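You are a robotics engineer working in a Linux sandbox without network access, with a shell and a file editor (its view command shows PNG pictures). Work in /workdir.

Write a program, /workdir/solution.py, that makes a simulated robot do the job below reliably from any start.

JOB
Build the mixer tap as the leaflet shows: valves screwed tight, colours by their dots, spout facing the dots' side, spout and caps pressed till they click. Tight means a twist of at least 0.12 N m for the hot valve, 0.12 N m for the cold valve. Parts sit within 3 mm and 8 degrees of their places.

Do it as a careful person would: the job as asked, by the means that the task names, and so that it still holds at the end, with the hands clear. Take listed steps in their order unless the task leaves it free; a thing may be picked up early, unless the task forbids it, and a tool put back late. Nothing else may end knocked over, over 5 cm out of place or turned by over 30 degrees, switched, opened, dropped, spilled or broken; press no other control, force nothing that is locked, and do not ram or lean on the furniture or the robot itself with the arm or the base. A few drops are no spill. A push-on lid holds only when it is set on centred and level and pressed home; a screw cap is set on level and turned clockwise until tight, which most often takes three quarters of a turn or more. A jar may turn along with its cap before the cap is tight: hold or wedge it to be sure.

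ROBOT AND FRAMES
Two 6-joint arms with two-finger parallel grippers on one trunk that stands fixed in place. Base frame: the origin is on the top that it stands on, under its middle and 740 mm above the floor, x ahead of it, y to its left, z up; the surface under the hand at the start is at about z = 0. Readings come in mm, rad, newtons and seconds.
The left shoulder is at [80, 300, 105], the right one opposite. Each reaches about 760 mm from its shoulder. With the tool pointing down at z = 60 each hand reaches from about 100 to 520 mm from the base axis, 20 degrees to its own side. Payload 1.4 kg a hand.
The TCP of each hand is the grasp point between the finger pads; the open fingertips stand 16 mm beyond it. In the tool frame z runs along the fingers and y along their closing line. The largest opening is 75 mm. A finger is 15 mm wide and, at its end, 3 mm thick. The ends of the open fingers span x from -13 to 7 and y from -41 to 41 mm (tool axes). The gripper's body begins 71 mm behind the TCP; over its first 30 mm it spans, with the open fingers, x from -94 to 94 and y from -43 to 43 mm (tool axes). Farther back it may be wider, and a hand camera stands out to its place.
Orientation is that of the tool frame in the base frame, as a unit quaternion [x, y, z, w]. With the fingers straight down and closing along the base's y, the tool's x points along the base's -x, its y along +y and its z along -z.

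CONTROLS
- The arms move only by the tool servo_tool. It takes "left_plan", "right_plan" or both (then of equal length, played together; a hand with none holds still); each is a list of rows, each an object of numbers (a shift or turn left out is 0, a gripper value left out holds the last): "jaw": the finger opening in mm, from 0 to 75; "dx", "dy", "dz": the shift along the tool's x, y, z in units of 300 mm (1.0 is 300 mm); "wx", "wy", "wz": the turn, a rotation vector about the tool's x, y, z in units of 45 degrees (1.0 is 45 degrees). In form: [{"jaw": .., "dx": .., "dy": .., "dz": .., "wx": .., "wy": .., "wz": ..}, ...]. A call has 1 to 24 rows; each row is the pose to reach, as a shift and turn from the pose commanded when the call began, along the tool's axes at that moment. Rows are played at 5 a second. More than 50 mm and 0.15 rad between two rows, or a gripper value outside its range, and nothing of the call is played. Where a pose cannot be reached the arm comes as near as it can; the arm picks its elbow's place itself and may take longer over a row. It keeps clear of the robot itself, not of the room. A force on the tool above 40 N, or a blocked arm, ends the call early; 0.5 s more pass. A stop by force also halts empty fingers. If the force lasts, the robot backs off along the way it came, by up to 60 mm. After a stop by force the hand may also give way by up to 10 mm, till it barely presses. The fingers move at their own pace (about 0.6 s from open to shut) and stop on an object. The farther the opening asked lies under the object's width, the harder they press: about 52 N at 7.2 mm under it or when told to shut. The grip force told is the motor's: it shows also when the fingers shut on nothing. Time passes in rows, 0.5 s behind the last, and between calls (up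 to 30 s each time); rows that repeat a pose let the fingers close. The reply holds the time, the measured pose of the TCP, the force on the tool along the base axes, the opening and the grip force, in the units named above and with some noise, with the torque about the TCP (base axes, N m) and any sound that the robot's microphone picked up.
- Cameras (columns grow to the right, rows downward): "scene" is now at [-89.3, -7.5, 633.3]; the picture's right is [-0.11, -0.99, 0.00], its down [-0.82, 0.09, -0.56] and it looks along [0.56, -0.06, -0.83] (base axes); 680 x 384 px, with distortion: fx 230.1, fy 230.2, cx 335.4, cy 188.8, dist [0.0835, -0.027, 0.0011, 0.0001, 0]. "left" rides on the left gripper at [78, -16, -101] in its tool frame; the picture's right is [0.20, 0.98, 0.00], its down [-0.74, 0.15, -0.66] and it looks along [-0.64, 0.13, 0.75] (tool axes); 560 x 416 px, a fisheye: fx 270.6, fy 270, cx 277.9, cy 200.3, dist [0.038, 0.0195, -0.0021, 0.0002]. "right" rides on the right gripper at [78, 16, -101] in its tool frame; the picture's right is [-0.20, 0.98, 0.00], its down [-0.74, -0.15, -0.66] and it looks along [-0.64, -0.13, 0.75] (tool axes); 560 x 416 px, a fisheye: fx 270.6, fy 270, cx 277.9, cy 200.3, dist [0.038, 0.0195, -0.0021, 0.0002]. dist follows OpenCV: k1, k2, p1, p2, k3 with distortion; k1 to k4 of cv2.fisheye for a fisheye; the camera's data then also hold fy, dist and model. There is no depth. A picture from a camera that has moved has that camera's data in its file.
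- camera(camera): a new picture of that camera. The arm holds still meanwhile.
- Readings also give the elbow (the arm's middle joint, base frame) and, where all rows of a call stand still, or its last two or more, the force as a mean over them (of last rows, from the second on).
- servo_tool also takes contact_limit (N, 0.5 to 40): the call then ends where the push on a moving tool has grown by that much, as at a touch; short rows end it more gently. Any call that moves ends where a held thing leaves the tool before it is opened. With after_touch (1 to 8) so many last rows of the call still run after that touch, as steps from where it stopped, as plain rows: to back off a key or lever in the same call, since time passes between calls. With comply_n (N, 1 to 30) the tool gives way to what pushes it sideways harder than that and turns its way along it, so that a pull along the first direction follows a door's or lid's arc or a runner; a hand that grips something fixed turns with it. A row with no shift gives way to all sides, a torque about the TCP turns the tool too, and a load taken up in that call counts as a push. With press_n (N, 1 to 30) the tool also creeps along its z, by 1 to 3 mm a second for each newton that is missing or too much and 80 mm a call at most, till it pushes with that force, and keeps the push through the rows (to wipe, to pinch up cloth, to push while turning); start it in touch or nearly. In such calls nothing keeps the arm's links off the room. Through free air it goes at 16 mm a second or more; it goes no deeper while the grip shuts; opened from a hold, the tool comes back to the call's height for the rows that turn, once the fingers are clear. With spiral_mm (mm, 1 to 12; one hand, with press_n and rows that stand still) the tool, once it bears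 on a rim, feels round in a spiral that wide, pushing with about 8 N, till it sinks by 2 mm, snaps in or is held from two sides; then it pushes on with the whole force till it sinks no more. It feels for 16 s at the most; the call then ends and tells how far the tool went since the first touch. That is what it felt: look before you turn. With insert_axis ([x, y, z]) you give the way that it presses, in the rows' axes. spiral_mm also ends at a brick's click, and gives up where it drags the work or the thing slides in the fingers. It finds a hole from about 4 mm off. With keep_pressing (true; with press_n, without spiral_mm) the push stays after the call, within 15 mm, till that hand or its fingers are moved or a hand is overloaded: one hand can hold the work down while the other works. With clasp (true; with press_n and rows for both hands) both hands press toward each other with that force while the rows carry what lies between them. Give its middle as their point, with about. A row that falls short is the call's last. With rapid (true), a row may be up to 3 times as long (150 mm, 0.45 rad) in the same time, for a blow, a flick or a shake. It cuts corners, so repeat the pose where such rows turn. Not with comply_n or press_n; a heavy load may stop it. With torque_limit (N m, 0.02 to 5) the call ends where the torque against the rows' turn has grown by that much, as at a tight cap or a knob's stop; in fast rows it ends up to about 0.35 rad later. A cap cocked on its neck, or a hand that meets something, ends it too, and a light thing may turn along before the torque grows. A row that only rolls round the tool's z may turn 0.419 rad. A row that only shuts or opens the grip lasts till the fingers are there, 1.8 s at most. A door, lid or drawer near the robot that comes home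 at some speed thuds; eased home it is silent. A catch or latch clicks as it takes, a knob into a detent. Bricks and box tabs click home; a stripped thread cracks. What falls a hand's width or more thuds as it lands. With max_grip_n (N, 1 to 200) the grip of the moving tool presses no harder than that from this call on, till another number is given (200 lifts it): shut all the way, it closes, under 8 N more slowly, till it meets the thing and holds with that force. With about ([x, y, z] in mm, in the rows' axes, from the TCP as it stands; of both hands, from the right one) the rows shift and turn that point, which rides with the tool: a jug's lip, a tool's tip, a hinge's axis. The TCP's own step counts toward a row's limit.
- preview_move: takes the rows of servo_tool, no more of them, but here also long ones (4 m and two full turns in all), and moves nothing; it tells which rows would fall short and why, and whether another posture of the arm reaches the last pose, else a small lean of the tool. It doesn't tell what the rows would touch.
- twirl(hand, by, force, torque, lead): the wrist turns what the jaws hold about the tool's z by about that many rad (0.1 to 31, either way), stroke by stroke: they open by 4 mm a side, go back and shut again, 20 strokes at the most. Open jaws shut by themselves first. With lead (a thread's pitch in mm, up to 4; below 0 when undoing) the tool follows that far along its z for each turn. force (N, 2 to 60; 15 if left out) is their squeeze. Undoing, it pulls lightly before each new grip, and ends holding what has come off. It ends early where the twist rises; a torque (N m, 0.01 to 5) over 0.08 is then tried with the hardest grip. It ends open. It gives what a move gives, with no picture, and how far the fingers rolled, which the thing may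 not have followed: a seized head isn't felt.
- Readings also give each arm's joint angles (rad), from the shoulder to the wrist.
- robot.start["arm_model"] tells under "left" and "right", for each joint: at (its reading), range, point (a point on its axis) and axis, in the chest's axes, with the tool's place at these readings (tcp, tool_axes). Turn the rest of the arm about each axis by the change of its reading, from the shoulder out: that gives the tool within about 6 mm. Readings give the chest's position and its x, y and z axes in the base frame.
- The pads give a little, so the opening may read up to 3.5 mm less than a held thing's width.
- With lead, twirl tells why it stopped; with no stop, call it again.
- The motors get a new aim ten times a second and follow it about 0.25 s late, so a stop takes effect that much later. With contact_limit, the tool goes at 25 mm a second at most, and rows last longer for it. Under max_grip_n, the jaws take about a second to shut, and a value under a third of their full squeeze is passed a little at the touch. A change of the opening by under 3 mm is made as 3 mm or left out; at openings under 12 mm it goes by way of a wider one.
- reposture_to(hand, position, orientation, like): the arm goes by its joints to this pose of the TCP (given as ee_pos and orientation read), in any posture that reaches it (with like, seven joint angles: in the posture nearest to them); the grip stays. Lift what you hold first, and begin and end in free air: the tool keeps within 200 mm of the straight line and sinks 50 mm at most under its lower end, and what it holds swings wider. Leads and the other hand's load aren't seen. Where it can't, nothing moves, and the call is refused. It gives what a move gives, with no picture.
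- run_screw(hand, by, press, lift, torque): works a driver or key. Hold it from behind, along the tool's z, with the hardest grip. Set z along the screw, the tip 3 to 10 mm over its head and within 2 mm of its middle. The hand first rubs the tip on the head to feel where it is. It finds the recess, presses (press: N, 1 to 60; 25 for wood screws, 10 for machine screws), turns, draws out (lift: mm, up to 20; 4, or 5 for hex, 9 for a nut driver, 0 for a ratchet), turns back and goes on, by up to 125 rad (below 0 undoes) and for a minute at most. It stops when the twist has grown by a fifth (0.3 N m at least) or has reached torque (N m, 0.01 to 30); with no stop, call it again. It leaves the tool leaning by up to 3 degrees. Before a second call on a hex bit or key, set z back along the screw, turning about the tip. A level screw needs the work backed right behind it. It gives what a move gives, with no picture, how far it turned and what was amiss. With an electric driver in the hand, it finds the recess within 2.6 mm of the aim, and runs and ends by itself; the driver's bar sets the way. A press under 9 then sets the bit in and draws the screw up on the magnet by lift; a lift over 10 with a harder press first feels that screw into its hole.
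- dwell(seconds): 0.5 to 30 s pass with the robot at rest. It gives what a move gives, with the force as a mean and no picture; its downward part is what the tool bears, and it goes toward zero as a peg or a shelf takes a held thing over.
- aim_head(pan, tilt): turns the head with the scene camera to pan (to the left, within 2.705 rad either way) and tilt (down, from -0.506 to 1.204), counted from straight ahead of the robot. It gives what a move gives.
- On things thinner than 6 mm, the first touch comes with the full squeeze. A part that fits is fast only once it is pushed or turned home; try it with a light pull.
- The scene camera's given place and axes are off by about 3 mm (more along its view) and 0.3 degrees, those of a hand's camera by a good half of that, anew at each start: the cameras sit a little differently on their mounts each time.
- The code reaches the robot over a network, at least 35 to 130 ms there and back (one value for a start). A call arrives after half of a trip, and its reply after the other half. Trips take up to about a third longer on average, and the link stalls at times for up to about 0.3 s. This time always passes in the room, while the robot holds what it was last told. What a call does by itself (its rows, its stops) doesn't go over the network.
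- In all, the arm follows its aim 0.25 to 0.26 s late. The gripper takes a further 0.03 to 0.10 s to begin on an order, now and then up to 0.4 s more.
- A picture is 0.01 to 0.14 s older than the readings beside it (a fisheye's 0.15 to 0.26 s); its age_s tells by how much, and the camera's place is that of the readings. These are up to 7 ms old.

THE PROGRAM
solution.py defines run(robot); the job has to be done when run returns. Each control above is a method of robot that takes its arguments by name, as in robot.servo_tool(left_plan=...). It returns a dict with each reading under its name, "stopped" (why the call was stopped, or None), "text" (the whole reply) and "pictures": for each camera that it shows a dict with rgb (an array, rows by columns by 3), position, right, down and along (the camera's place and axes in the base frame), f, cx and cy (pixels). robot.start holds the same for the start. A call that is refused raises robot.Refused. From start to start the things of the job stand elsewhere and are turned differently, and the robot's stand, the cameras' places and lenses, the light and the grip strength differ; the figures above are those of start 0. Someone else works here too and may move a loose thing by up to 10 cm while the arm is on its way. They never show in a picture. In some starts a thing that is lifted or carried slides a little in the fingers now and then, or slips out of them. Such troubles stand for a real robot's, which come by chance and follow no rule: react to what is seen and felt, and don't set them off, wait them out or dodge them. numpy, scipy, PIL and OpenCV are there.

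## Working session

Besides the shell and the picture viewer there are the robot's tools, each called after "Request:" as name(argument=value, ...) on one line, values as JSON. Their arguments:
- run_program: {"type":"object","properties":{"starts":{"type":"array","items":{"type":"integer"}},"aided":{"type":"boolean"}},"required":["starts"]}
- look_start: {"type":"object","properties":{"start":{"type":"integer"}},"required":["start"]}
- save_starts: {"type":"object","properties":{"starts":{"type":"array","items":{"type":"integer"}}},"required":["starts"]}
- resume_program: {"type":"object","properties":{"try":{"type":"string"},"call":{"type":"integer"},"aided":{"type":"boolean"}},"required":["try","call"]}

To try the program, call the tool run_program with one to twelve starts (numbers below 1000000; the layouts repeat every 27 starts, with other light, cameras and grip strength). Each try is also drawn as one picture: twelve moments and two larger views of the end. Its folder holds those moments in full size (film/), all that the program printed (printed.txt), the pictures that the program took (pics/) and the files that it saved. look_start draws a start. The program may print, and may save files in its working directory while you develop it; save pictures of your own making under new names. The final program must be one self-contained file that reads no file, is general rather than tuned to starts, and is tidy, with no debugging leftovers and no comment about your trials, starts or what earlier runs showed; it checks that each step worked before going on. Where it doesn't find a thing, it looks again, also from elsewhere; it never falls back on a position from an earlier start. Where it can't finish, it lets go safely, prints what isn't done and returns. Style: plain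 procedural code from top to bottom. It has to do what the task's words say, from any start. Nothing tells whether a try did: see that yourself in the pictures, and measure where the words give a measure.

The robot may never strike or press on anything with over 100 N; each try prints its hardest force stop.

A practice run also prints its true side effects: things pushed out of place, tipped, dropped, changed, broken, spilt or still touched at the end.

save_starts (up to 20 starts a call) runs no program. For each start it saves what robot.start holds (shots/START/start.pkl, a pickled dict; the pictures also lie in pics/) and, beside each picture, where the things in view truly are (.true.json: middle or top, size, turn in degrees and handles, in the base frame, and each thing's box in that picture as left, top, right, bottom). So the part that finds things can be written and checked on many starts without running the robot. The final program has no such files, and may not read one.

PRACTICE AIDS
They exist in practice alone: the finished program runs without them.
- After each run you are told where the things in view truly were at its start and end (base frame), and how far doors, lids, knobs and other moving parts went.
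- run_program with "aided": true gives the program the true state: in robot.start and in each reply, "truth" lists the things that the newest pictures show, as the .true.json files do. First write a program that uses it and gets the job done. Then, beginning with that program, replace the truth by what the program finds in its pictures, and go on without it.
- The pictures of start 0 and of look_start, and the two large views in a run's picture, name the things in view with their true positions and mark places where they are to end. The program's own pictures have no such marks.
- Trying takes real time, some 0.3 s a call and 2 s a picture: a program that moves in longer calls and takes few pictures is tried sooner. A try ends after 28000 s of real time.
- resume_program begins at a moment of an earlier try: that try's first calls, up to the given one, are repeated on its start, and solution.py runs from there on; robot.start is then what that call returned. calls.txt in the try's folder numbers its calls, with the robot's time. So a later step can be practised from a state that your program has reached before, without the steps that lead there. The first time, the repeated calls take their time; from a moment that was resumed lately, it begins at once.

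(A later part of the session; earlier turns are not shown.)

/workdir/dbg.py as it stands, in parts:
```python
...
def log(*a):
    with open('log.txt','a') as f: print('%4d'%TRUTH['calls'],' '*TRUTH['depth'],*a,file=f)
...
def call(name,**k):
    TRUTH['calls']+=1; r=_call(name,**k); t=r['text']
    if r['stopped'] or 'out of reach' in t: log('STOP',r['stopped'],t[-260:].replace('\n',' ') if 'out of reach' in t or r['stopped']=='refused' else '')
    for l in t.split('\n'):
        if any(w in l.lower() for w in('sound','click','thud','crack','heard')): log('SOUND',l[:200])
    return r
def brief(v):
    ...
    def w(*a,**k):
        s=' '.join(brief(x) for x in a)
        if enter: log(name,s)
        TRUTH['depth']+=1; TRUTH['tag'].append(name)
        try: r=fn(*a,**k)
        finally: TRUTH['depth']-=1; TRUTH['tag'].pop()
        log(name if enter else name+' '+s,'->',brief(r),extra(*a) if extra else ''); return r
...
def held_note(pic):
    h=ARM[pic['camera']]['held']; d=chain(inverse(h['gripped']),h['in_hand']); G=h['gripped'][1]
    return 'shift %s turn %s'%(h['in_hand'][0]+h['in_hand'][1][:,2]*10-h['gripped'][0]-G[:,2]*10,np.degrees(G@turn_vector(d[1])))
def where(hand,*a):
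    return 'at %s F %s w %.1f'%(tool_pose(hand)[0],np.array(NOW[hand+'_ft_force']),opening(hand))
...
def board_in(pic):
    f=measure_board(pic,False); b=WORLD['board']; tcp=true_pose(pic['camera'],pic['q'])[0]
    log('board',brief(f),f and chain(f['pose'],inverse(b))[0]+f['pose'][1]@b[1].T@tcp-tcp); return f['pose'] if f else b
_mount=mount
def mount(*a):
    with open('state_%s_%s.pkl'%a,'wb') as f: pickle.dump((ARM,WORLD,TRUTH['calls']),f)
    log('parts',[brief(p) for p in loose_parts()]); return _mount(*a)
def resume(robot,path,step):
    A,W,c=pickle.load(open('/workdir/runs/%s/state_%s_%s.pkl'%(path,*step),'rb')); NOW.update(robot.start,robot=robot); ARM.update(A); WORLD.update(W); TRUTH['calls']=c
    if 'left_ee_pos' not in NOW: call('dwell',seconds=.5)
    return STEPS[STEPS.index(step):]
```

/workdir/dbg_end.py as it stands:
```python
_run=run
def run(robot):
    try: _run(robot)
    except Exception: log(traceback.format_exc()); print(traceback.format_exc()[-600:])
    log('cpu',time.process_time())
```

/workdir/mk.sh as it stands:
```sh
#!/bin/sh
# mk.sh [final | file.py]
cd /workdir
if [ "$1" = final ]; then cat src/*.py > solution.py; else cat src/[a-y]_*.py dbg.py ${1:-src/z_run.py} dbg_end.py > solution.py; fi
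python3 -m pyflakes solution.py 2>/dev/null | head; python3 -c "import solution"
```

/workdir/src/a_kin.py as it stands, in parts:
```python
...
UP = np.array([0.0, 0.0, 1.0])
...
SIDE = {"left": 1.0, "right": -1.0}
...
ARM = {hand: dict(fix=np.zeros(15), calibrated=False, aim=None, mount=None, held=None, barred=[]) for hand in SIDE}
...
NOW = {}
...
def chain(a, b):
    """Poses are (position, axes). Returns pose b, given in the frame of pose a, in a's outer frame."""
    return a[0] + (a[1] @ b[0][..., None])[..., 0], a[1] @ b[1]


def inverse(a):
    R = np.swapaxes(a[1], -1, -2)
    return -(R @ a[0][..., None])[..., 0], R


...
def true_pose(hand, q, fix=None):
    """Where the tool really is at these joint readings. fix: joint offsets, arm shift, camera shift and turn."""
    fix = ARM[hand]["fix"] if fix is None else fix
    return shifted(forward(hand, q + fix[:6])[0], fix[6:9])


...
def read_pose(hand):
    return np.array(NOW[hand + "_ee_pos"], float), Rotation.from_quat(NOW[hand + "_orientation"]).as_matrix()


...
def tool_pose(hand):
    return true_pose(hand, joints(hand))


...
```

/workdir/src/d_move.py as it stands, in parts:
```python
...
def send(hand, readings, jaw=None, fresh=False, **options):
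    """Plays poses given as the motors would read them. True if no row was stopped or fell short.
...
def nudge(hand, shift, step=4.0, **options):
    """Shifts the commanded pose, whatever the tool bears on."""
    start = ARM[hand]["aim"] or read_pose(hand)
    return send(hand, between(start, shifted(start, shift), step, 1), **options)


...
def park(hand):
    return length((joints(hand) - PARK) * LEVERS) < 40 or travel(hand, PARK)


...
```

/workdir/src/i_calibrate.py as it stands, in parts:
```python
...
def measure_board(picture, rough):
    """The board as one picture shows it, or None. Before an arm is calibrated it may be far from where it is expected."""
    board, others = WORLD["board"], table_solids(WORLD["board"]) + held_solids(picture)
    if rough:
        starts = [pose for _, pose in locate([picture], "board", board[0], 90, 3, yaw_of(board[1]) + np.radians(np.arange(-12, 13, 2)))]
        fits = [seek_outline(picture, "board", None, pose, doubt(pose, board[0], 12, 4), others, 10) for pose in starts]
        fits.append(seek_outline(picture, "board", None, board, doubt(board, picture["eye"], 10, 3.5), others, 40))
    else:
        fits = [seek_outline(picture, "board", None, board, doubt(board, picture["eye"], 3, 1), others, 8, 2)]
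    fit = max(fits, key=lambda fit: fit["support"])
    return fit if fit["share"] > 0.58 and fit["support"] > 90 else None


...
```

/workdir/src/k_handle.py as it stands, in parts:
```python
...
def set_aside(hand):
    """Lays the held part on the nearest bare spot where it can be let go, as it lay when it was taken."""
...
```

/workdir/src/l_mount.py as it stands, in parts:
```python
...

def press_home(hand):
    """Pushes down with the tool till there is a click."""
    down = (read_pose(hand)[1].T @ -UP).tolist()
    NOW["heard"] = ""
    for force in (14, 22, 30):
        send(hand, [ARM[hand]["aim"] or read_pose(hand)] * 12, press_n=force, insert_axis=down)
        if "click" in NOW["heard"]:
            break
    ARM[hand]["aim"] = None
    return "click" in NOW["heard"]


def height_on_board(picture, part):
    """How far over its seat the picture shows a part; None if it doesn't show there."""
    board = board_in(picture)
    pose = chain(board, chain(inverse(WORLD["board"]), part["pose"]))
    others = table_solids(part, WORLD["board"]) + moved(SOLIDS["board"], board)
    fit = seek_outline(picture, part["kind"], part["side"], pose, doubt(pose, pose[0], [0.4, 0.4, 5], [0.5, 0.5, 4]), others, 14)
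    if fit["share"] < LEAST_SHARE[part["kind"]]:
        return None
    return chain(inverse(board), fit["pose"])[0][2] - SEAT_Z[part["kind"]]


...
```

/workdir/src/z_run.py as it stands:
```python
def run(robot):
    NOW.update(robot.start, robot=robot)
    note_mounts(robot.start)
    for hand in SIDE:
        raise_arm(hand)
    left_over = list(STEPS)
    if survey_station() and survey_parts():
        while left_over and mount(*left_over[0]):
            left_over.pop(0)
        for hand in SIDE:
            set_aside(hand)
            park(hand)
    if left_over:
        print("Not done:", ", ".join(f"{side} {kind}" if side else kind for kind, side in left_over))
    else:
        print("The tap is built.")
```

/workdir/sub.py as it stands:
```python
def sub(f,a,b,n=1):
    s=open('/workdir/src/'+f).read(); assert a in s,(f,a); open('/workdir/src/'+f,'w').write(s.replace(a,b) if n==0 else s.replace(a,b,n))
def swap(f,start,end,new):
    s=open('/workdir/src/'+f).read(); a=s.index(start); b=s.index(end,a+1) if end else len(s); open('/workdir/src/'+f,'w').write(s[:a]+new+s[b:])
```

Request:
run_program(starts=[22], aided=true)

```text
start 22: the program ran to its end; ended at 788 s after 402 calls; force stops 0; side effects: none; picture: runs/026_start22/film.png
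truly, at the start (base frame, mm): valve cover middle [639.0, 321.0, 13.0], turned 62.0 degrees; cross handle middle [468.0, 494.0, 9.0], turned -2.0 degrees; valve cover middle [160.0, -34.0, 13.0], turned 105.0 degrees; cross handle middle [354.0, -54.0, 9.0], turned -161.0 degrees; hot valve middle [315.0, 275.0, 11.0], turned 111.0 degrees; index cap middle [69.0, -149.0, 6.0], turned 7.0 degrees; cold valve middle [431.0, 318.0, 11.0], turned 84.0 degrees; index cap middle [611.0, 450.0, 6.0], turned -106.0 degrees; spout middle [260.0, -104.0, 88.0], turned -135.0 degrees; tap leaflet middle [593.0, -114.0, 133.0], turned -131.0 degrees
truly, at the end (base frame, mm): valve cover middle [272.0, 60.0, 75.0], turned 31.0 degrees; cross handle middle [379.0, 166.0, 98.0], turned -136.0 degrees; valve cover middle [378.0, 166.0, 75.0], turned 91.0 degrees; cross handle middle [272.0, 61.0, 98.0], turned 136.0 degrees; index cap middle [378.0, 166.0, 113.0], turned 62.0 degrees; cold valve middle [272.0, 60.0, 77.0], turned 102.0 degrees; index cap middle [611.0, 450.0, 6.0], turned -106.0 degrees; spout middle [260.0, -104.0, 88.0], turned -135.0 degrees
Not done: hot cap, cold cap, spout
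```

```bash
cd /workdir && cut -c1-190 runs/026_start22/log.txt | grep -v "^ *[0-9]* *\(look_at\|inspect\)" | head -150
```

```text
  10  survey_station  -> True 
  31   calibrate left -> [pic, pic, pic, pic, pic, pic] (True, array([ 0.1, -0.3, -0.2,  4.3,  1.7, -2.8]))
  52   calibrate right -> [pic, pic, pic, pic, pic, pic] (True, array([ 0.5,  0.1,  0.5,  1.6,  2.8, -2.5]))
  75  survey_parts  -> True 
  75  parts [' spout [ 288.6 -135.1    5. ] t0', 'hot valve [326.3 244.3  14.8] t98', ' cover [163.7 -33.2   0. ] t0', ' handle [352.6 -53.8  -0.3] t0', 'cold valve [431.  286.5  15.2] t97',
  75  mount valve hot
  75   plan_for [hot valve [326.3 244.3  14.8] t98] hot -> [hot valve [326.3 244.3  14.8] t98, plan left w24 j42 s-1.4 tool [312.7 279.1  16.6] lean 46] 
  75   pick_up hot valve [326.3 244.3  14.8] t98 plan left w24 j42 s-1.4 tool [312.7 279.1  16.6] lean 46
  78    refit pic hot valve [326.3 244.3  14.8] t98 -> True 
  86    measure_held pic -> True shift [ 0.1  0.5 -0.4] turn [-0.2  0.2  0. ]
  86   pick_up -> True 
  86   put_in_place left hot
  86    feed left [-75.   0.  47.] t0
  90     measure_held pic -> True shift [-0.3  0.1  0.5] turn [0.3 1.5 0.5]
  90     board fit 0.81/230 [-1.  -0.4  1.7]
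  95     lower left [380.1 172.4  98.2] t131 -> True at [380.4 172.5  98.2] F [ 1.1 -0.5  0.2] w 23.8
  98     lower left [380.1 172.4  86.5] t131 -> True at [380.4 172.9  85.9] F [ 1.3 -0.4  1.9] w 23.8
 100     measure_held pic -> True shift [0.1 0.  0.1] turn [0.5 1.  0.8]
 100     board fit 0.82/235 [0.2 1.6 1.1]
 100    feed -> [380.1 172.6  85.6] t130 
 102    screw_down hot valve [380.8 166.6  42. ] t0
 102     stroke_plan hot -> [left, 0.00, 1.66, 4.10] 
 104     board fit 0.78/236 [-0.9 -0.1  0.5]
 141     STOP stopped in row 5 (left hand): the torque grew by the amount asked; the commanded pose is now the measured one 
 142     STOP stopped in row 2 (left hand): the torque grew by the amount asked; the commanded pose is now the measured one 
 146      board fit 0.77/162 [-0.7  0.4  0.7]
 146     height_on_board pic hot valve [380.8 166.6  42. ] t0 -> -0.96 
 146    screw_down -> True 
 146   put_in_place -> True 
 146  mount -> True 
 146  parts [' spout [ 288.6 -135.1    5. ] t0', ' cover [163.7 -33.2   0. ] t0', ' handle [352.6 -53.8  -0.3] t0', 'cold valve [426.7 286.   15.3] t97', 'hot cap [  69.2 -149.5   -0.1] t0',
 146  mount valve cold
 146   plan_for [cold valve [426.7 286.   15.3] t97] cold -> [cold valve [426.7 286.   15.3] t97, plan left w24 j42 s-1.5 tool [427.2 314.4  21.2] lean 25] 
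 146   pick_up cold valve [426.7 286.   15.3] t97 plan left w24 j42 s-1.5 tool [427.2 314.4  21.2] lean 25
 148    refit pic cold valve [426.7 286.   15.3] t97 -> True 
 156    measure_held pic -> True shift [1.  0.3 0.5] turn [-0.1  0.6  0.2]
 156   pick_up -> True 
 156   put_in_place left cold
 156    feed left [75.  0. 47.] t0
 160     measure_held pic -> True shift [3.2 0.4 0.7] turn [-0.2  2.   0.6]
 160     board None None
 165     lower left [274.7  70.2  89.3] t106 -> True at [275.   70.2  89.7] F [-0.4  0.3  1.4] w 23.8
 166     lower left [274.7  70.2  77.6] t106 -> False at [274.1  68.8  88.4] F [-0.6  6.7  3.3] w 23.8
 168     measure_held pic -> True shift [2.  0.7 1.8] turn [-0.3  1.7  0.7]
 168     board None None
 171     measure_held pic -> True shift [3.  0.4 0.8] turn [-0.2  2.2  0.5]
 171     board None None
 176     lower left [274.6  70.5  89.2] t106 -> True at [274.6  70.9  89.3] F [ 0.7 -0.2 -0.1] w 23.8
 180     lower left [274.6  70.5  77.5] t106 -> True at [274.4  69.7  76.3] F [0.2 0.7 0.9] w 23.8
 182     measure_held pic -> True shift [2.  0.3 2.2] turn [ 0.1  2.  -0.9]
 182     board None None
 182    feed -> [274.3  72.   76.6] t106 
 184    screw_down cold valve [274.8  60.4  42. ] t0
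 184     stroke_plan cold -> [left, 0.00, 1.22, 4.19] 
 187     board fit 0.84/190 [0.3 0.5 2. ]
 224     STOP stopped in row 3 (left hand): the torque grew by the amount asked; the commanded pose is now the measured one 
 225     STOP stopped in row 2 (left hand): the torque grew by the amount asked; the commanded pose is now the measured one 
 229      board fit 0.83/197 [-0.6 -0.2  2. ]
 229     height_on_board pic cold valve [274.8  60.4  42. ] t0 -> -0.63 
 229    screw_down -> True 
 229   put_in_place -> True 
 229  mount -> True 
 229  parts [' spout [ 288.6 -135.1    5. ] t0', ' cover [163.7 -33.2   0. ] t0', ' handle [352.6 -53.8  -0.3] t0', 'hot cap [  69.2 -149.5   -0.1] t0', ' cover [641.4 323.4   0.1] t0', 'col
 229  mount cover hot
 229   plan_for [ cover [163.7 -33.2   0. ] t0,  cover [641.4 323.4   0.1] t0] hot -> [ cover [163.7 -33.2   0. ] t0, plan left w37 j55 s-0.5 tool [156.3 -25.7  18.4] lean 30] 
 229   pick_up  cover [163.7 -33.2   0. ] t0 plan left w37 j55 s-0.5 tool [156.3 -25.7  18.4] lean 30
 232    refit pic  cover [163.7 -33.2   0. ] t0 -> True 
 238    measure_held pic -> True shift [-2.2  0.2  0. ] turn [ 0.5  1.1 -0.4]
 238   pick_up -> True 
 238   put_in_place left hot
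 238    feed left [-75.   0.  62.] t0
 241     measure_held pic -> True shift [-2.5  0.2  0.3] turn [ 0.3  1.1 -0.4]
 241     board fit 0.82/172 [-0.8 -0.7  0.1]
 246     lower left [373.2 177.1 127.1] t149 -> True at [372.9 176.8 126.6] F [ 2.4 -0.6  1. ] w 35.3
 256     lower left [373.2 177.2  79.4] t149 -> True at [373.1 176.9  79.8] F [0.4 0.9 0.7] w 35.3
 258     measure_held pic -> True shift [-2.2  0.3 -0.2] turn [-0.   1.6 -0.2]
 258     board fit 0.82/210 [-1.  -0.7  0.1]
 258    feed -> [373.4 176.9  78.8] t148 
 261     board fit 0.78/214 [-0.5  0.9  0.4]
 261    height_on_board pic  cover [380.8 166.6  62. ] t0 -> -1.11 
 261   put_in_place -> True 
 261  mount -> True 
 261  parts [' spout [ 288.6 -135.1    5. ] t0', ' handle [352.6 -53.8  -0.3] t0', 'hot cap [  69.2 -149.5   -0.1] t0', ' cover [641.4 323.4   0.1] t0', 'cold cap [613.3 453.8  -0.1] t0', ' 
 261  mount cover cold
 261   plan_for [ cover [641.4 323.4   0.1] t0] cold -> [ cover [641.4 323.4   0.1] t0, plan left w37 j55 s-0.6 tool [632.4 318.   18.4] lean 29] 
 261   pick_up  cover [641.4 323.4   0.1] t0 plan left w37 j55 s-0.6 tool [632.4 318.   18.4] lean 29
 263    refit pic  cover [641.4 323.4   0.1] t0 -> True 
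 270    measure_held pic -> True shift [ 1.1  0.7 -1.8] turn [ 0.4  0.2 -0.6]
 270   pick_up -> True 
 270   put_in_place left cold
 270    feed left [75.  0. 62.] t0
 274     measure_held pic -> True shift [ 1.2  0.5 -2. ] turn [ 0.4 -0.1 -0.5]
 274     board fit 0.78/209 [ 0.  -0.3  0.4]
 278     lower left [266.4  59.5 127.6] t150 -> True at [265.6  60.2 127.7] F [ 0.1 -1.4  0.9] w 36.4
 289     lower left [266.3  59.5  79.9] t150 -> True at [267.1  59.2  79.7] F [-0.8  0.7  0.2] w 36.4
 291     measure_held pic -> True shift [ 1.8  0.5 -2.7] turn [ 0.4 -0.5 -0.5]
 291     board fit 0.72/155 [0.4 0.1 0.3]
 291    feed -> [267.1  59.5  79.3] t151 
 294     board fit 0.70/154 [-0.6 -0.4  0.1]
 294    height_on_board pic  cover [274.8  60.4  62. ] t0 -> -0.60 
 294   put_in_place -> True 
 294  mount -> True 
 294  parts [' spout [ 288.6 -135.1    5. ] t0', ' handle [352.6 -53.8  -0.3] t0', 'hot cap [  69.2 -149.5   -0.1] t0', 'cold cap [613.3 453.8  -0.1] t0', ' handle [468.5 496.6  -0. ] t0']
 294  mount handle hot
 294   plan_for [ handle [352.6 -53.8  -0.3] t0,  handle [468.5 496.6  -0. ] t0] hot -> [ handle [468.5 496.6  -0. ] t0, plan left w57 j75 s-0.2 tool [468.3 489.6  18.7] lean 20] 
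 294   pick_up  handle [468.5 496.6  -0. ] t0 plan left w57 j75 s-0.2 tool [468.3 489.6  18.7] lean 20
 297    refit pic  handle [468.5 496.6  -0. ] t0 -> True 
 303    measure_held pic -> True shift [ 3.8  0.6 -2.4] turn [-0.6 -0.9 -0.4]
 303   pick_up -> True 
 303   put_in_place left hot
 303    feed left [-75.    0.   88.5] t0
 307     measure_held pic -> True shift [ 0. -0.  0.] turn [0. 0. 0.]
 307     board fit 0.75/142 [-0.9 -0.5 -0.1]
 312     lower left [377.2 167.9 134.8] t166 -> True at [377.3 167.9 134.7] F [ 2.9 -0.8  1.1] w 57.0
 313     lower left [377.2 167.9 113.6] t166 -> False at [376.9 167.7 133.5] F [ 1.1 -0.9 11. ] w 57.0
 315     measure_held pic -> True shift [-0.4  0.1  0.6] turn [-0.3 -0.5 -0.3]
 315     board fit 0.76/167 [-0.8  0.1 -0.8]
 318     measure_held pic -> True shift [-0.2  0.2  0.3] turn [-0.5 -0.4 -0.2]
 318     board fit 0.76/169 [-0.9 -0.3  0.1]
 322     lower left [377.  168.2 135.2] t166 -> True at [375.8 168.  135.5] F [ 0.5 -0.3 -0.7] w 57.0
 324     lower left [377.  168.2 114. ] t166 -> False at [375.1 169.1 131.1] F [-1.4  0.3 13.1] w 57.0
 326     measure_held pic -> True shift [ 1.8  0.1 -2.6] turn [-0.9 -3.   1. ]
 326     board fit 0.74/167 [-0.9 -0.  -1.2]
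 329     measure_held pic -> True shift [ 0.5  0.3 -1.6] turn [-0.8 -1.6 -0.4]
 329     board fit 0.76/167 [-0.8 -0.  -0.2]
 334     lower left [379.2 166.5 133.3] t167 -> True at [378.7 166.8 132.7] F [ 2.7 -0.9  1.9] w 57.0
 339     lower left [378.  167.4 112.1] t167 -> True at [380.6 166.7 110.9] F [ 0.8 -1.5  1.2] w 57.0
 341     measure_held pic -> True shift [ 1.5  0.4 -0.6] turn [-0.1  0.4 -0.3]
 341     board fit 0.76/172 [-0.7  0.3 -0. ]
 341    feed -> [378.  167.2 112.9] t165 
 344     board fit 0.77/182 [-0.5  0.9  0.2]
 344    height_on_board pic  handle [380.8 166.6  88.5] t0 -> 0.11 
 344   put_in_place -> True 
 344  mount -> True 
 344  parts [' spout [ 288.6 -135.1    5. ] t0', ' handle [352.6 -53.8  -0.3] t0', 'hot cap [  69.2 -149.5   -0.1] t0', 'cold cap [613.4 452.7  -0.2] t0']
 344  mount handle cold
 344   plan_for [ handle [352.6 -53.8  -0.3] t0] cold -> [ handle [352.6 -53.8  -0.3] t0, plan right w57 j75 s-0.2 tool [354.8 -60.5  18.7] lean 19] 
 344   pick_up  handle [352.6 -53.8  -0.3] t0 plan right w57 j75 s-0.2 tool [354.8 -60.5  18.7] lean 19
 347    refit pic  handle [352.6 -53.8  -0.3] t0 -> True 
 353    measure_held pic -> True shift [-1.1 -0.1 -0.6] turn [-0.1  0.4 -1.9]
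 353   pick_up -> True 
 353   put_in_place right cold
 353    feed right [75.   0.  88.5] t0
 356     measure_held pic -> True shift [1.1 0.1 3.5] turn [ 0.8  1.8 -0.8]
 356     board fit 0.80/129 [-1.   0.4  0. ]
 360     lower right [268.5  55.3 132.5] t159 -> True at [268.1  54.4 132.2] F [0.3 1.1 0.5] w 57.0
 366     lower right [268.3  55.3 111.3] t159 -> True at [267.7  54.4 111.6] F [2.4 3.6 3.5] w 57.0
 368     measure_held pic -> True shift [0.4 0.2 2.9] turn [-0.1 -0.6 -0.2]
 368     board fit 0.75/159 [-0.7 -0.3 -0. ]
 368    feed -> [268.4  55.4 110.5] t161 
```

```bash
cd /workdir && cut -c1-190 runs/026_start22/log.txt | tail -22; tail -8 runs/026_start22/calls.txt | cut -c1-250
```

```text
 371   pick_up hot cap [  69.2 -149.5   -0.1] t0 plan left w19 j37 s-0.7 tool [  73.  -135.5   17.7] lean 37
 375    refit pic hot cap [  69.2 -149.5   -0.1] t0 -> True 
 383    measure_held pic -> True shift [0.8 0.2 0.3] turn [ 0.2 -0.2 -0.4]
 383   pick_up -> True 
 383   put_in_place left hot
 383    feed left [-75.    0.  105.5] t0
 387     measure_held pic -> True shift [ 1.   0.4 -0.3] turn [-0.2 -1.  -0.3]
 387     board fit 0.72/104 [-0.   0.3  0.1]
 392     lower left [371.  176.2 128.4] t143 -> True at [370.7 177.1 128.7] F [0.7 0.8 0.2] w 17.5
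 393     lower left [371.  176.2 124.2] t143 -> True at [371.9 176.2 124.4] F [ 0.1 -0.2  4.2] w 17.5
 395     measure_held pic -> True shift [ 1.4  0.4 -0.7] turn [-0.2 -1.5 -0.2]
 395     board fit 0.70/111 [ 0.   0.4 -0.4]
 395    feed -> [371.5 175.8 124. ] t143 
 395    press_home left
 396     SOUND heard: snap
 398    press_home -> False at [370.9 174.2 110.6] F [-13.9   9.   29.6] w 17.8
 399    STOP None 0, 1.689, 1.011, 1.607, 0.012] right_elbow: [-125.8, -306.0, 270.0] left joints allow a turn about the tool's z of: [1.745, -2.443] chest position: [-0.1, -0.0, 105.0] ches
 401     board fit 0.74/136 [0.2 0.8 0.2]
 401    height_on_board pic hot cap [380.8 166.6 105.5] t0 -> -0.27 
 401   put_in_place -> False 
 401  mount -> False 
 402  cpu 46.920804564
395 770.7 s camera
396 773.8 s servo_tool
397 776.8 s servo_tool
398 779.8 s servo_tool
399 782.0 s servo_tool
400 783.6 s servo_tool
401 783.6 s camera
402 787.8 s servo_tool
```

View /workdir/runs/026_start22/film.png

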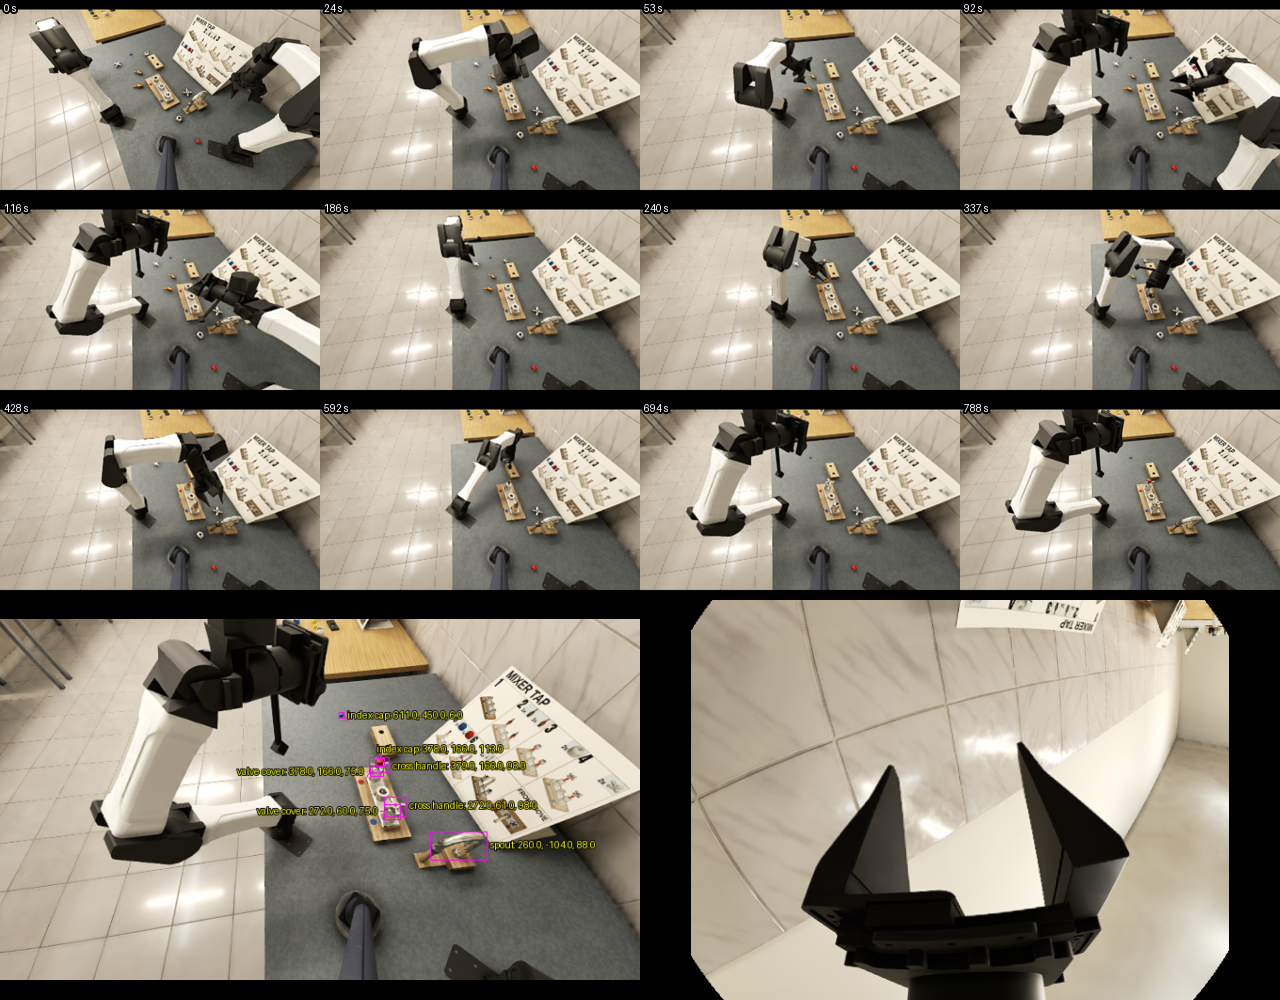

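```bash
cd /workdir
python3 - <<'E'
from sub import *
swap('l_mount.py','def press_home','def height_on_board','''def press_home(hand):
    """Pushes down with the tool, harder each time, till there is a click. Then takes the push off."""
    start, down = tool_pose(hand), (read_pose(hand)[1].T @ -UP).tolist()
    NOW["heard"] = ""
    for force in (10, 16, 23, 30):
        send(hand, [ARM[hand]["aim"] or read_pose(hand)] * 10, press_n=force, insert_axis=down)
        clicked = "snap" in NOW["heard"] or "click" in NOW["heard"]
        if clicked:
            break
    for _ in range(8):
        if NOW[hand + "_ft_force"][2] < 5:
            break
        nudge(hand, 3 * UP)
    return clicked


''')
sub('l_mount.py','start, down = tool_pose(hand), (read_pose(hand)[1].T @ -UP).tolist()','down = (read_pose(hand)[1].T @ -UP).tolist()')
sub('i_calibrate.py','fit["support"] > 90 else','fit["support"] > (90 if rough else 45) else')
E
python3 - <<'E'
s=open('/workdir/dbg.py').read()
s=s.replace("t[-260:].replace('\\n',' ') if 'out of reach' in t or r['stopped']=='refused' else ''","[l[:200] for l in t.split('\\n') if 'out of reach' in l] or (t[:200] if r['stopped']=='refused' else '')")
s=s.replace("    for l in t.split('\\n'):\n","    if 'press_n' in k: log('PRESS',k['press_n'],where([h for h in SIDE if h+'_plan' in k][0]),[l[:200] for l in t.split('\\n') if not l.startswith(('left','right','chest','head','t:','truth'))])\n    for l in t.split('\\n'):\n")
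s=s.replace("log('board',brief(f),f and chain(f['pose'],inverse(b))[0]+f['pose'][1]@b[1].T@tcp-tcp); return","""h=ARM[pic['camera']]['held']
    log('board',brief(f),f and chain(f['pose'],inverse(b))[0]+f['pose'][1]@b[1].T@tcp-tcp,'foot %s'%chain(inverse(f['pose'] if f else b),chain(true_pose(pic['camera'],pic['q']),h['in_hand']))[0] if h else ''); return""")
open('/workdir/dbg.py','w').write(s)
E
cat > mkr.sh <<'E'
#!/bin/sh
# mkr.sh run kind side
cd /workdir; S="'$3'"; [ "$3" = None ] && S=None
cat > r.py <<F
def run(robot):
    left_over = resume(robot,'$1',('$2',$S))
    while left_over and mount(*left_over[0]): left_over.pop(0)
    for hand in SIDE:
        set_aside(hand); park(hand)
    print(left_over)
F
./mk.sh r.py; grep " mount $2 $3" runs/$1/log.txt
E
chmod +x mkr.sh; ./mkr.sh 026_start22 cap hot
```

```text
 371  mount cap hot
```

Request:
resume_program(try="026_start22", call=371, aided=true)

```text
start 22: the program ran to its end; ended at 905 s after 117 calls; force stops 0; side effects: none; picture: runs/027_start22/film.png
truly, at the start (base frame, mm): valve cover middle [639.0, 321.0, 13.0], turned 62.0 degrees; cross handle middle [468.0, 494.0, 9.0], turned -2.0 degrees; valve cover middle [160.0, -34.0, 13.0], turned 105.0 degrees; cross handle middle [354.0, -54.0, 9.0], turned -161.0 degrees; hot valve middle [315.0, 275.0, 11.0], turned 111.0 degrees; index cap middle [69.0, -149.0, 6.0], turned 7.0 degrees; cold valve middle [431.0, 318.0, 11.0], turned 84.0 degrees; index cap middle [611.0, 450.0, 6.0], turned -106.0 degrees; spout middle [260.0, -104.0, 88.0], turned -135.0 degrees; tap leaflet middle [593.0, -114.0, 133.0], turned -131.0 degrees
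truly, at the end (base frame, mm): valve cover middle [272.0, 60.0, 75.0], turned 31.0 degrees; cross handle middle [379.0, 166.0, 98.0], turned -136.0 degrees; valve cover middle [378.0, 166.0, 75.0], turned 91.0 degrees; cross handle middle [272.0, 60.0, 97.0], turned 136.0 degrees; index cap middle [378.0, 166.0, 113.0], turned 111.0 degrees; index cap middle [272.0, 60.0, 113.0], turned -139.0 degrees; spout middle [294.0, 143.0, 123.0], turned -134.0 degrees
[]
```

```bash
cd /workdir && cut -c1-230 runs/027_start22/log.txt | grep -v "pick_up ->\|parts \["; grep -a "heard" runs/027_start22/log.txt | head -0
```

```text
 371  mount cap hot
 371   plan_for [hot cap [  69.2 -149.5   -0.1] t0] hot -> [hot cap [  69.2 -149.5   -0.1] t0, plan left w19 j37 s-0.7 tool [  73.  -135.5   17.7] lean 37] 
 371   pick_up hot cap [  69.2 -149.5   -0.1] t0 plan left w19 j37 s-0.7 tool [  73.  -135.5   17.7] lean 37
 375    refit pic hot cap [  69.2 -149.5   -0.1] t0 -> True 
 384    measure_held pic -> True shift [ 1.   0.4 -0. ] turn [-0.2  0.3 -0.3]
 384   put_in_place left hot
 384    feed left [-75.    0.  105.5] t0
 387     measure_held pic -> True shift [0.7 0.2 0.8] turn [ 0.   0.  -0.2]
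 387     board fit 0.79/69 [0.2 0.7 0.3] foot [-74.2  -0.4 121.9]
 392     lower left [366.5 167.1 129.1] t142 -> True at [366.5 167.6 128.2] F [ 1.1 -1.8  1.3] w 17.5
 395     lower left [366.4 167.1 124.9] t142 -> True at [368.1 167.3 124.2] F [-1.  -0.9  2.6] w 17.5
 397     measure_held pic -> True shift [ 0. -0.  0.] turn [0. 0. 0.]
 397     board fit 0.77/85 [ 0.6  1.6 -0.5] foot [-70.3  -3.8 108.1]
 397    feed -> [375.1 167.2 123.3] t146 
 397    press_home left
 398     PRESS 10 at [368.9 167.2 122.1] F [-4.1  1.4 11.7] w 17.5 []
 399     PRESS 16 at [368.7 167.6 119. ] F [-9.2  0.7 16.5] w 17.8 ['heard: snap']
 399     SOUND heard: snap
 402    press_home -> True at [368.5 167.2 122.3] F [-4.   1.8  1.8] w 17.8
 405     board fit 0.73/90 [-0.   0.   0.2] 
 405    height_on_board pic hot cap [380.8 166.6 105.5] t0 -> -0.79 
 405   put_in_place -> True 
 405  mount -> True 
 405  mount cap cold
 405   plan_for [cold cap [613.4 452.7  -0.2] t0] cold -> [cold cap [613.4 452.7  -0.2] t0, plan left w19 j37 s-0.6 tool [601.9 455.8  18.4] lean 30] 
 405   pick_up cold cap [613.4 452.7  -0.2] t0 plan left w19 j37 s-0.6 tool [601.9 455.8  18.4] lean 30
 407    refit pic cold cap [613.4 452.7  -0.2] t0 -> True 
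 415    measure_held pic -> True shift [-0.1  0.5 -0.3] turn [-0.3  0.8 -0.2]
 415   put_in_place left cold
 415    feed left [ 75.    0.  105.5] t0
 419     measure_held pic -> True shift [ 0.2  0.6 -1.3] turn [-0.3 -0.5 -0.2]
 419     board fit 0.78/171 [-0.4  0.3  0.5] foot [ 75.9  -2.  122.8]
 423     lower left [266.3  68.1 128.2] t150 -> True at [266.3  68.4 128.3] F [ 0.3 -1.1  1. ] w 17.8
 425     lower left [266.3  68.1 124. ] t150 -> True at [268.1  66.5 123.3] F [ 0.2 -0.8  3.7] w 17.8
 427     measure_held pic -> True shift [ 0.5  0.4 -1.5] turn [-0.3 -1.1 -0.1]
 427     board fit 0.78/177 [-0.2  0.1 -0.1] foot [ 75.6   1.4 106.1]
 427    feed -> [266.7  67.8 123.7] t151 
 427    press_home left
 428     PRESS 10 at [268.3  66.6 122.1] F [-2.9  3.5  9.8] w 17.8 []
 429     PRESS 16 at [268.4  66.7 119.6] F [-4.2  4.4 17.6] w 17.8 []
 430     PRESS 23 at [268.5  66.8 115.5] F [-7.5  8.5 20.5] w 18.2 ['heard: snap']
 430     SOUND heard: snap
 434    press_home -> True at [268.5  65.9 120.7] F [-2.4  2.9  2.6] w 17.8
 437     board fit 0.81/190 [-0.7 -0.2  0.4] 
 437    height_on_board pic cold cap [274.8  60.4 105.5] t0 -> -1.68 
 437   put_in_place -> True 
 437  mount -> True 
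 437  mount spout None
 437   plan_for [ spout [ 290.8 -135.7    4.7] t0] None -> [ spout [ 290.8 -135.7    4.7] t0, plan right w18 j36 s-1.2 tool [ 290.9 -143.3   70.6] lean 59] 
 437   pick_up  spout [ 290.8 -135.7    4.7] t0 plan right w18 j36 s-1.2 tool [ 290.9 -143.3   70.6] lean 59
 441    refit pic  spout [ 288.5 -134.     2.4] t0 -> True 
 448    measure_held pic -> True shift [-1.8 -0.3 -2.5] turn [ 0.8 -0.9  0.4]
 448   put_in_place right None
 448    feed right [ 0.  0. 43.] t0
 451     measure_held pic -> True shift [-2.2 -0.3 -1.6] turn [ 0.7 -1.1  0.4]
 451     board fit 0.63/70 [-0.1  0.2 -0.2] foot [ 3.5  1.4 71.6]
 455     lower right [327.5 107.5 122.2] t121 -> False at [326.4 108.9 124.4] F [ 1.3 -0.9  2.4] w 18.2
 457     measure_held pic -> True shift [-1.1  0.4 -4.2] turn [ 0.4 -0.1  0.9]
 457     board fit 0.66/58 [-1.2  0.9 -0.2] foot [ 2.6  0.7 61.5]
 461     measure_held pic -> True shift [-2.  -0.3 -1.9] turn [ 0.7 -1.   0.4]
 461     board fit 0.65/70 [-1.1  0.3  0.8] foot [-1.5 -1.4 70. ]
 468     lower right [326.5 108.  123.1] t121 -> True at [326.3 107.8 122.7] F [-1.9 -2.4 -1. ] w 18.2
 471     lower right [326.6 108.1 107.4] t121 -> True at [326.8 107.6 107.7] F [ 0.7 -0.1  1.2] w 18.2
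 473     measure_held pic -> True shift [-2.8  0.5  0.2] turn [ 0.5 -1.4  0.7]
 473     board None None foot [-0.4 -3.2 43.6]
 473    feed -> [327.  106.3 107.6] t121 
 473    press_home right
 474     PRESS 10 at [326.3 107.6 105.6] F [ 0.3 -7.   9. ] w 18.2 []
 475     PRESS 16 at [326.3 110.4 103.6] F [ -2.1 -11.5  14.2] w 18.2 []
 476     PRESS 23 at [325.7 110.4  97.9] F [ -3.1 -20.   20.6] w 18.2 ['heard: snap']
 476     SOUND heard: snap
 483    press_home -> True at [326.4 110.  105.6] F [-2.1 -7.7  0.2] w 18.2
 486     board None None 
 486    height_on_board pic  spout [327.8 113.5  43. ] t0 -> 1.98 
 486   put_in_place -> True 
 486  mount -> True 
 488  cpu 7.387763879
```

```bash
cd /workdir && ls runs/027_start22 runs/027_start22/film | head -30
cat > summ.py <<'E'
import sys,glob,re
for d in sorted(sum([glob.glob('/workdir/runs/'+a+'*') for a in sys.argv[1:]],[]),key=lambda d:(d.split('/')[-1][:3],int(d.split('start')[1]))):
    try: L=open(d+'/log.txt').read().split('\n')
    except Exception: print(d,'no log'); continue
    out=[]; cur=None; head=[]
    for l in L:
        t=l[5:].strip(); n=l[:4].strip()
        if t.startswith('mount ->'): cur.append('' if 'True' in t else 'FAILED'); continue
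        if t.startswith('mount '): cur=[n+':'+'-'.join(w[:2] for w in t.split()[1:])]; out.append(cur); continue
        c=cur if cur is not None else head
        if t.startswith('calibrate') and 'False' in t: c.append('NOCAL')
        elif t.startswith('survey') and 'False' in t: c.append('NOSURVEY')
        elif t.startswith('plan_for'): c.append('NOPLAN' if 'None]' in t.split('->')[1][-8:] else t.split('plan ')[1][0].upper()+('~' if 'spot' in t else ''))
        elif t.startswith('STOP'): c.append('' if 'torque' in t else 'reach@'+n if 'out of reach' in t else 'STOP@%s(%s)'%(n,re.sub(r'.*hand\): ','',t)[:40]))
        elif t.startswith('SOUND'): c.append(t[13:])
        elif t.startswith('PRESS'): c.append('p'+t.split()[1])
        elif t.startswith('look_at'): c.append('o' if 'pic' in t else 'x')
        elif t.startswith('lower') and 'False' in t: c.append('held@'+n)
        elif t.startswith('board None'): c.append('b?')
        elif t.startswith('measure_held') and 'False' in t: c.append('h?')
        elif t.startswith('height_on'): c.append('z'+t.split('->')[1].strip()[:4])
        elif re.search(r'-> (False|None)',t) and not t.startswith('set_aside'): c.append(t.split()[0]+'!'+n)
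        elif t.startswith(('rake','shove','turn_over')) and '->' not in t: c.append(t.split()[0]+'@'+n)
        elif 'Error' in l: c.append(l[:100])
        elif t.startswith('cpu'): head.append('calls %s cpu %d'%(n,float(t.split()[1])))
    f=lambda c:re.sub(r'\b([ox])( \1)+\b',lambda m:m[1]+str(len(m[0])//2+1),' '.join(w for w in c if w))
    print(d.split('/')[-1],f(head),'|',' | '.join(f(c) for c in out))
E
python3 summ.py 026 027; ./mk.sh
```

```text
runs/027_start22:
calls.txt
film
film.png
log.txt
pics
printed.txt
shots.pkl
solution.py
state_cap_cold.pkl
state_cap_hot.pkl
state_spout_None.pkl

runs/027_start22/film:
00_0s.png
01_31s.png
02_73s.png
03_98s.png
04_156s.png
05_200s.png
06_283s.png
07_359s.png
08_505s.png
09_623s.png
10_816s.png
11_905s.png
026_start22 o inspect!55 o4 inspect!67 o inspect!71 o inspect!75 calls 402 cpu 46 | 75:va-ho L z-0.9 | 146:va-co L b? held@166 b? b? b? z-0.6 | 229:co-ho L z-1.1 | 261:co-co L z-0.6 | 294:ha-ho L held@313 held@324 z0.11 | 344:ha-co R z-0.3 | 371:ca-ho L snap press_home!398 STOP@399(STOP None 0, 1.689, 1.011, 1.607, 0.012]) z-0.2 put_in_place!401 FAILED
027_start22 calls 488 cpu 7 | 371:ca-ho L p10 p16 snap z-0.7 | 405:ca-co L p10 p16 p23 snap z-1.6 | 437:sp-No R held@455 b? p10 p16 p23 snap b? z1.98
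```

Request:
run_program(starts=[1,2,3,5,7,9], aided=true)

```text
start 1: the program ran to its end; ended at 1010 s after 494 calls; force stops 0; side effects: none; picture: runs/028_start1/film.png
truly, at the start (base frame, mm): valve cover middle [399.0, 325.0, 13.0], turned -24.0 degrees; cross handle middle [599.0, 221.0, 9.0], turned -46.0 degrees; valve cover middle [303.0, -82.0, 13.0], turned -9.0 degrees; cross handle middle [175.0, 197.0, 9.0], turned -112.0 degrees; hot valve middle [396.0, 221.0, 11.0], turned -8.0 degrees; index cap middle [-62.0, -72.0, 6.0], turned 146.0 degrees; cold valve middle [477.0, 367.0, 11.0], turned -41.0 degrees; index cap middle [525.0, 437.0, 6.0], turned -129.0 degrees; spout middle [189.0, -104.0, 88.0], turned -135.0 degrees; tap leaflet middle [565.0, -37.0, 133.0], turned -131.0 degrees
truly, at the end (base frame, mm): valve cover middle [307.0, 166.0, 75.0], turned -85.0 degrees; cross handle middle [201.0, 60.0, 97.0], turned -43.0 degrees; valve cover middle [202.0, 60.0, 75.0], turned -82.0 degrees; cross handle middle [308.0, 166.0, 97.0], turned -48.0 degrees; hot valve middle [308.0, 166.0, 77.0], turned 103.0 degrees; index cap middle [308.0, 166.0, 114.0], turned 153.0 degrees; cold valve middle [202.0, 60.0, 77.0], turned 146.0 degrees; index cap middle [525.0, 437.0, 6.0], turned -129.0 degrees; spout middle [189.0, -104.0, 88.0], turned -135.0 degrees
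Not done: hot cap, cold cap, spout

start 2: the program ran to its end; ended at 751 s after 282 calls; force stops 0; side effects: none; picture: runs/028_start2/film.png
truly, at the start (base frame, mm): valve cover middle [204.0, 343.0, 13.0], turned -14.0 degrees; cross handle middle [621.0, 505.0, 9.0], turned -169.0 degrees; valve cover middle [393.0, 363.0, 13.0], turned 147.0 degrees; cross handle middle [152.0, -65.0, 9.0], turned -36.0 degrees; hot valve middle [491.0, 320.0, 11.0], turned -56.0 degrees; index cap middle [153.0, 24.0, 6.0], turned 124.0 degrees; cold valve middle [648.0, 328.0, 11.0], turned 115.0 degrees; index cap middle [429.0, 450.0, 6.0], turned -3.0 degrees; spout middle [260.0, -33.0, 88.0], turned -135.0 degrees; tap leaflet middle [604.0, 28.0, 133.0], turned -137.0 degrees
truly, at the end (base frame, mm): valve cover middle [204.0, 343.0, 13.0], turned -14.0 degrees; cross handle middle [621.0, 505.0, 9.0], turned -169.0 degrees; valve cover middle [393.0, 363.0, 13.0], turned 147.0 degrees; cross handle middle [152.0, -65.0, 9.0], turned -36.0 degrees; hot valve middle [378.0, 237.0, 77.0], turned 111.0 degrees; index cap middle [153.0, 24.0, 6.0], turned 124.0 degrees; cold valve middle [655.0, 323.0, 11.0], turned 139.0 degrees; index cap middle [429.0, 450.0, 6.0], turned -3.0 degrees; spout middle [260.0, -33.0, 88.0], turned -135.0 degrees
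Not done: cold valve, hot cover, cold cover, hot handle, cold handle, hot cap, cold cap, spout

start 3: the program ran to its end; ended at 660 s after 246 calls; force stops 0; side effects: none; picture: runs/028_start3/film.png
truly, at the start (base frame, mm): valve cover middle [266.0, 515.0, 13.0], turned -18.0 degrees; cross handle middle [192.0, 396.0, 9.0], turned -83.0 degrees; valve cover middle [82.0, 38.0, 13.0], turned 178.0 degrees; cross handle middle [324.0, 97.0, 9.0], turned -170.0 degrees; hot valve middle [326.0, 392.0, 11.0], turned -126.0 degrees; index cap middle [14.0, -175.0, 6.0], turned 123.0 degrees; cold valve middle [563.0, 352.0, 11.0], turned -64.0 degrees; index cap middle [588.0, 456.0, 6.0], turned 50.0 degrees; spout middle [189.0, -33.0, 88.0], turned -135.0 degrees; tap leaflet middle [530.0, 37.0, 133.0], turned -145.0 degrees
truly, at the end (base frame, mm): valve cover middle [266.0, 515.0, 13.0], turned -18.0 degrees; cross handle middle [192.0, 396.0, 9.0], turned -83.0 degrees; valve cover middle [82.0, 38.0, 13.0], turned 178.0 degrees; cross handle middle [324.0, 97.0, 9.0], turned -170.0 degrees; hot valve middle [308.0, 237.0, 77.0], turned 102.0 degrees; index cap middle [14.0, -175.0, 6.0], turned 123.0 degrees; cold valve middle [563.0, 352.0, 11.0], turned -64.0 degrees; index cap middle [588.0, 456.0, 6.0], turned 50.0 degrees; spout middle [189.0, -33.0, 88.0], turned -135.0 degrees
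Not done: cold valve, hot cover, cold cover, hot handle, cold handle, hot cap, cold cap, spout

start 5: the program ran to its end; ended at 488 s after 203 calls; force stops 1, the hardest at 50 N; side effects: none; picture: runs/028_start5/film.png
truly, at the start (base frame, mm): valve cover middle [341.0, 299.0, 13.0], turned 10.0 degrees; cross handle middle [475.0, 79.0, 9.0], turned 20.0 degrees; valve cover middle [224.0, 160.0, 13.0], turned 119.0 degrees; cross handle middle [133.0, 69.0, 9.0], turned 62.0 degrees; hot valve middle [596.0, 191.0, 11.0], turned -158.0 degrees; index cap middle [115.0, -181.0, 6.0], turned -25.0 degrees; cold valve middle [683.0, 266.0, 11.0], turned 22.0 degrees; index cap middle [707.0, 403.0, 6.0], turned 100.0 degrees; spout middle [295.0, -69.0, 88.0], turned -135.0 degrees; tap leaflet middle [605.0, -81.0, 133.0], turned -127.0 degrees
truly, at the end (base frame, mm): valve cover middle [341.0, 299.0, 13.0], turned 10.0 degrees; cross handle middle [475.0, 79.0, 9.0], turned 20.0 degrees; valve cover middle [224.0, 160.0, 13.0], turned 119.0 degrees; cross handle middle [133.0, 69.0, 9.0], turned 62.0 degrees; hot valve middle [414.0, 202.0, 77.0], turned 81.0 degrees; index cap middle [115.0, -181.0, 6.0], turned -25.0 degrees; cold valve middle [683.0, 266.0, 11.0], turned 22.0 degrees; index cap middle [707.0, 403.0, 6.0], turned 100.0 degrees; spout middle [295.0, -69.0, 88.0], turned -135.0 degrees
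Not done: cold valve, hot cover, cold cover, hot handle, cold handle, hot cap, cold cap, spout

start 7: the program ran to its end; ended at 1575 s after 687 calls; force stops 14, the hardest at 53 N; side effects: none; picture: runs/028_start7/film.png
truly, at the start (base frame, mm): valve cover middle [546.0, 352.0, 13.0], turned 39.0 degrees; cross handle middle [340.0, 347.0, 9.0], turned 10.0 degrees; valve cover middle [164.0, 55.0, 13.0], turned -168.0 degrees; cross handle middle [163.0, -133.0, 9.0], turned -10.0 degrees; hot valve middle [492.0, 102.0, 11.0], turned -169.0 degrees; index cap middle [15.0, -106.0, 6.0], turned 7.0 degrees; cold valve middle [478.0, 380.0, 11.0], turned -156.0 degrees; index cap middle [465.0, 462.0, 6.0], turned -87.0 degrees; spout middle [260.0, -104.0, 88.0], turned -135.0 degrees; tap leaflet middle [591.0, -66.0, 133.0], turned -135.0 degrees
truly, at the end (base frame, mm): valve cover middle [379.0, 166.0, 75.0], turned -21.0 degrees; cross handle middle [272.0, 60.0, 97.0], turned 43.0 degrees; valve cover middle [273.0, 60.0, 75.0], turned 132.0 degrees; cross handle middle [378.0, 166.0, 97.0], turned 46.0 degrees; index cap middle [378.0, 166.0, 113.0], turned 20.0 degrees; index cap middle [272.0, 60.0, 113.0], turned -120.0 degrees; spout middle [328.0, -166.0, 85.0], turned 51.0 degrees
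Not done: spout

start 9: the program ran to its end; ended at 856 s after 446 calls; force stops 1, the hardest at 46 N; side effects: none; picture: runs/028_start9/film.png
truly, at the start (base frame, mm): valve cover middle [353.0, 36.0, 13.0], turned 120.0 degrees; cross handle middle [447.0, 155.0, 9.0], turned 111.0 degrees; valve cover middle [101.0, -59.0, 13.0], turned 171.0 degrees; cross handle middle [-66.0, -81.0, 9.0], turned 57.0 degrees; hot valve middle [502.0, 233.0, 42.0], turned -135.0 degrees; index cap middle [79.0, 2.0, 6.0], turned 50.0 degrees; cold valve middle [630.0, 248.0, 11.0], turned 102.0 degrees; index cap middle [457.0, 413.0, 6.0], turned -154.0 degrees; spout middle [224.0, -69.0, 88.0], turned -135.0 degrees; tap leaflet middle [571.0, -44.0, 133.0], turned -139.0 degrees
truly, at the end (base frame, mm): valve cover middle [342.0, 201.0, 75.0], turned -120.0 degrees; cross handle middle [237.0, 96.0, 97.0], turned 45.0 degrees; valve cover middle [237.0, 95.0, 75.0], turned 82.0 degrees; cross handle middle [343.0, 201.0, 97.0], turned 40.0 degrees; index cap middle [343.0, 202.0, 112.0], turned 125.0 degrees; cold valve middle [237.0, 95.0, 77.0], turned -136.0 degrees; index cap middle [457.0, 413.0, 6.0], turned -154.0 degrees; spout middle [224.0, -69.0, 88.0], turned -135.0 degrees
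Not done: hot cap, cold cap, spout
```

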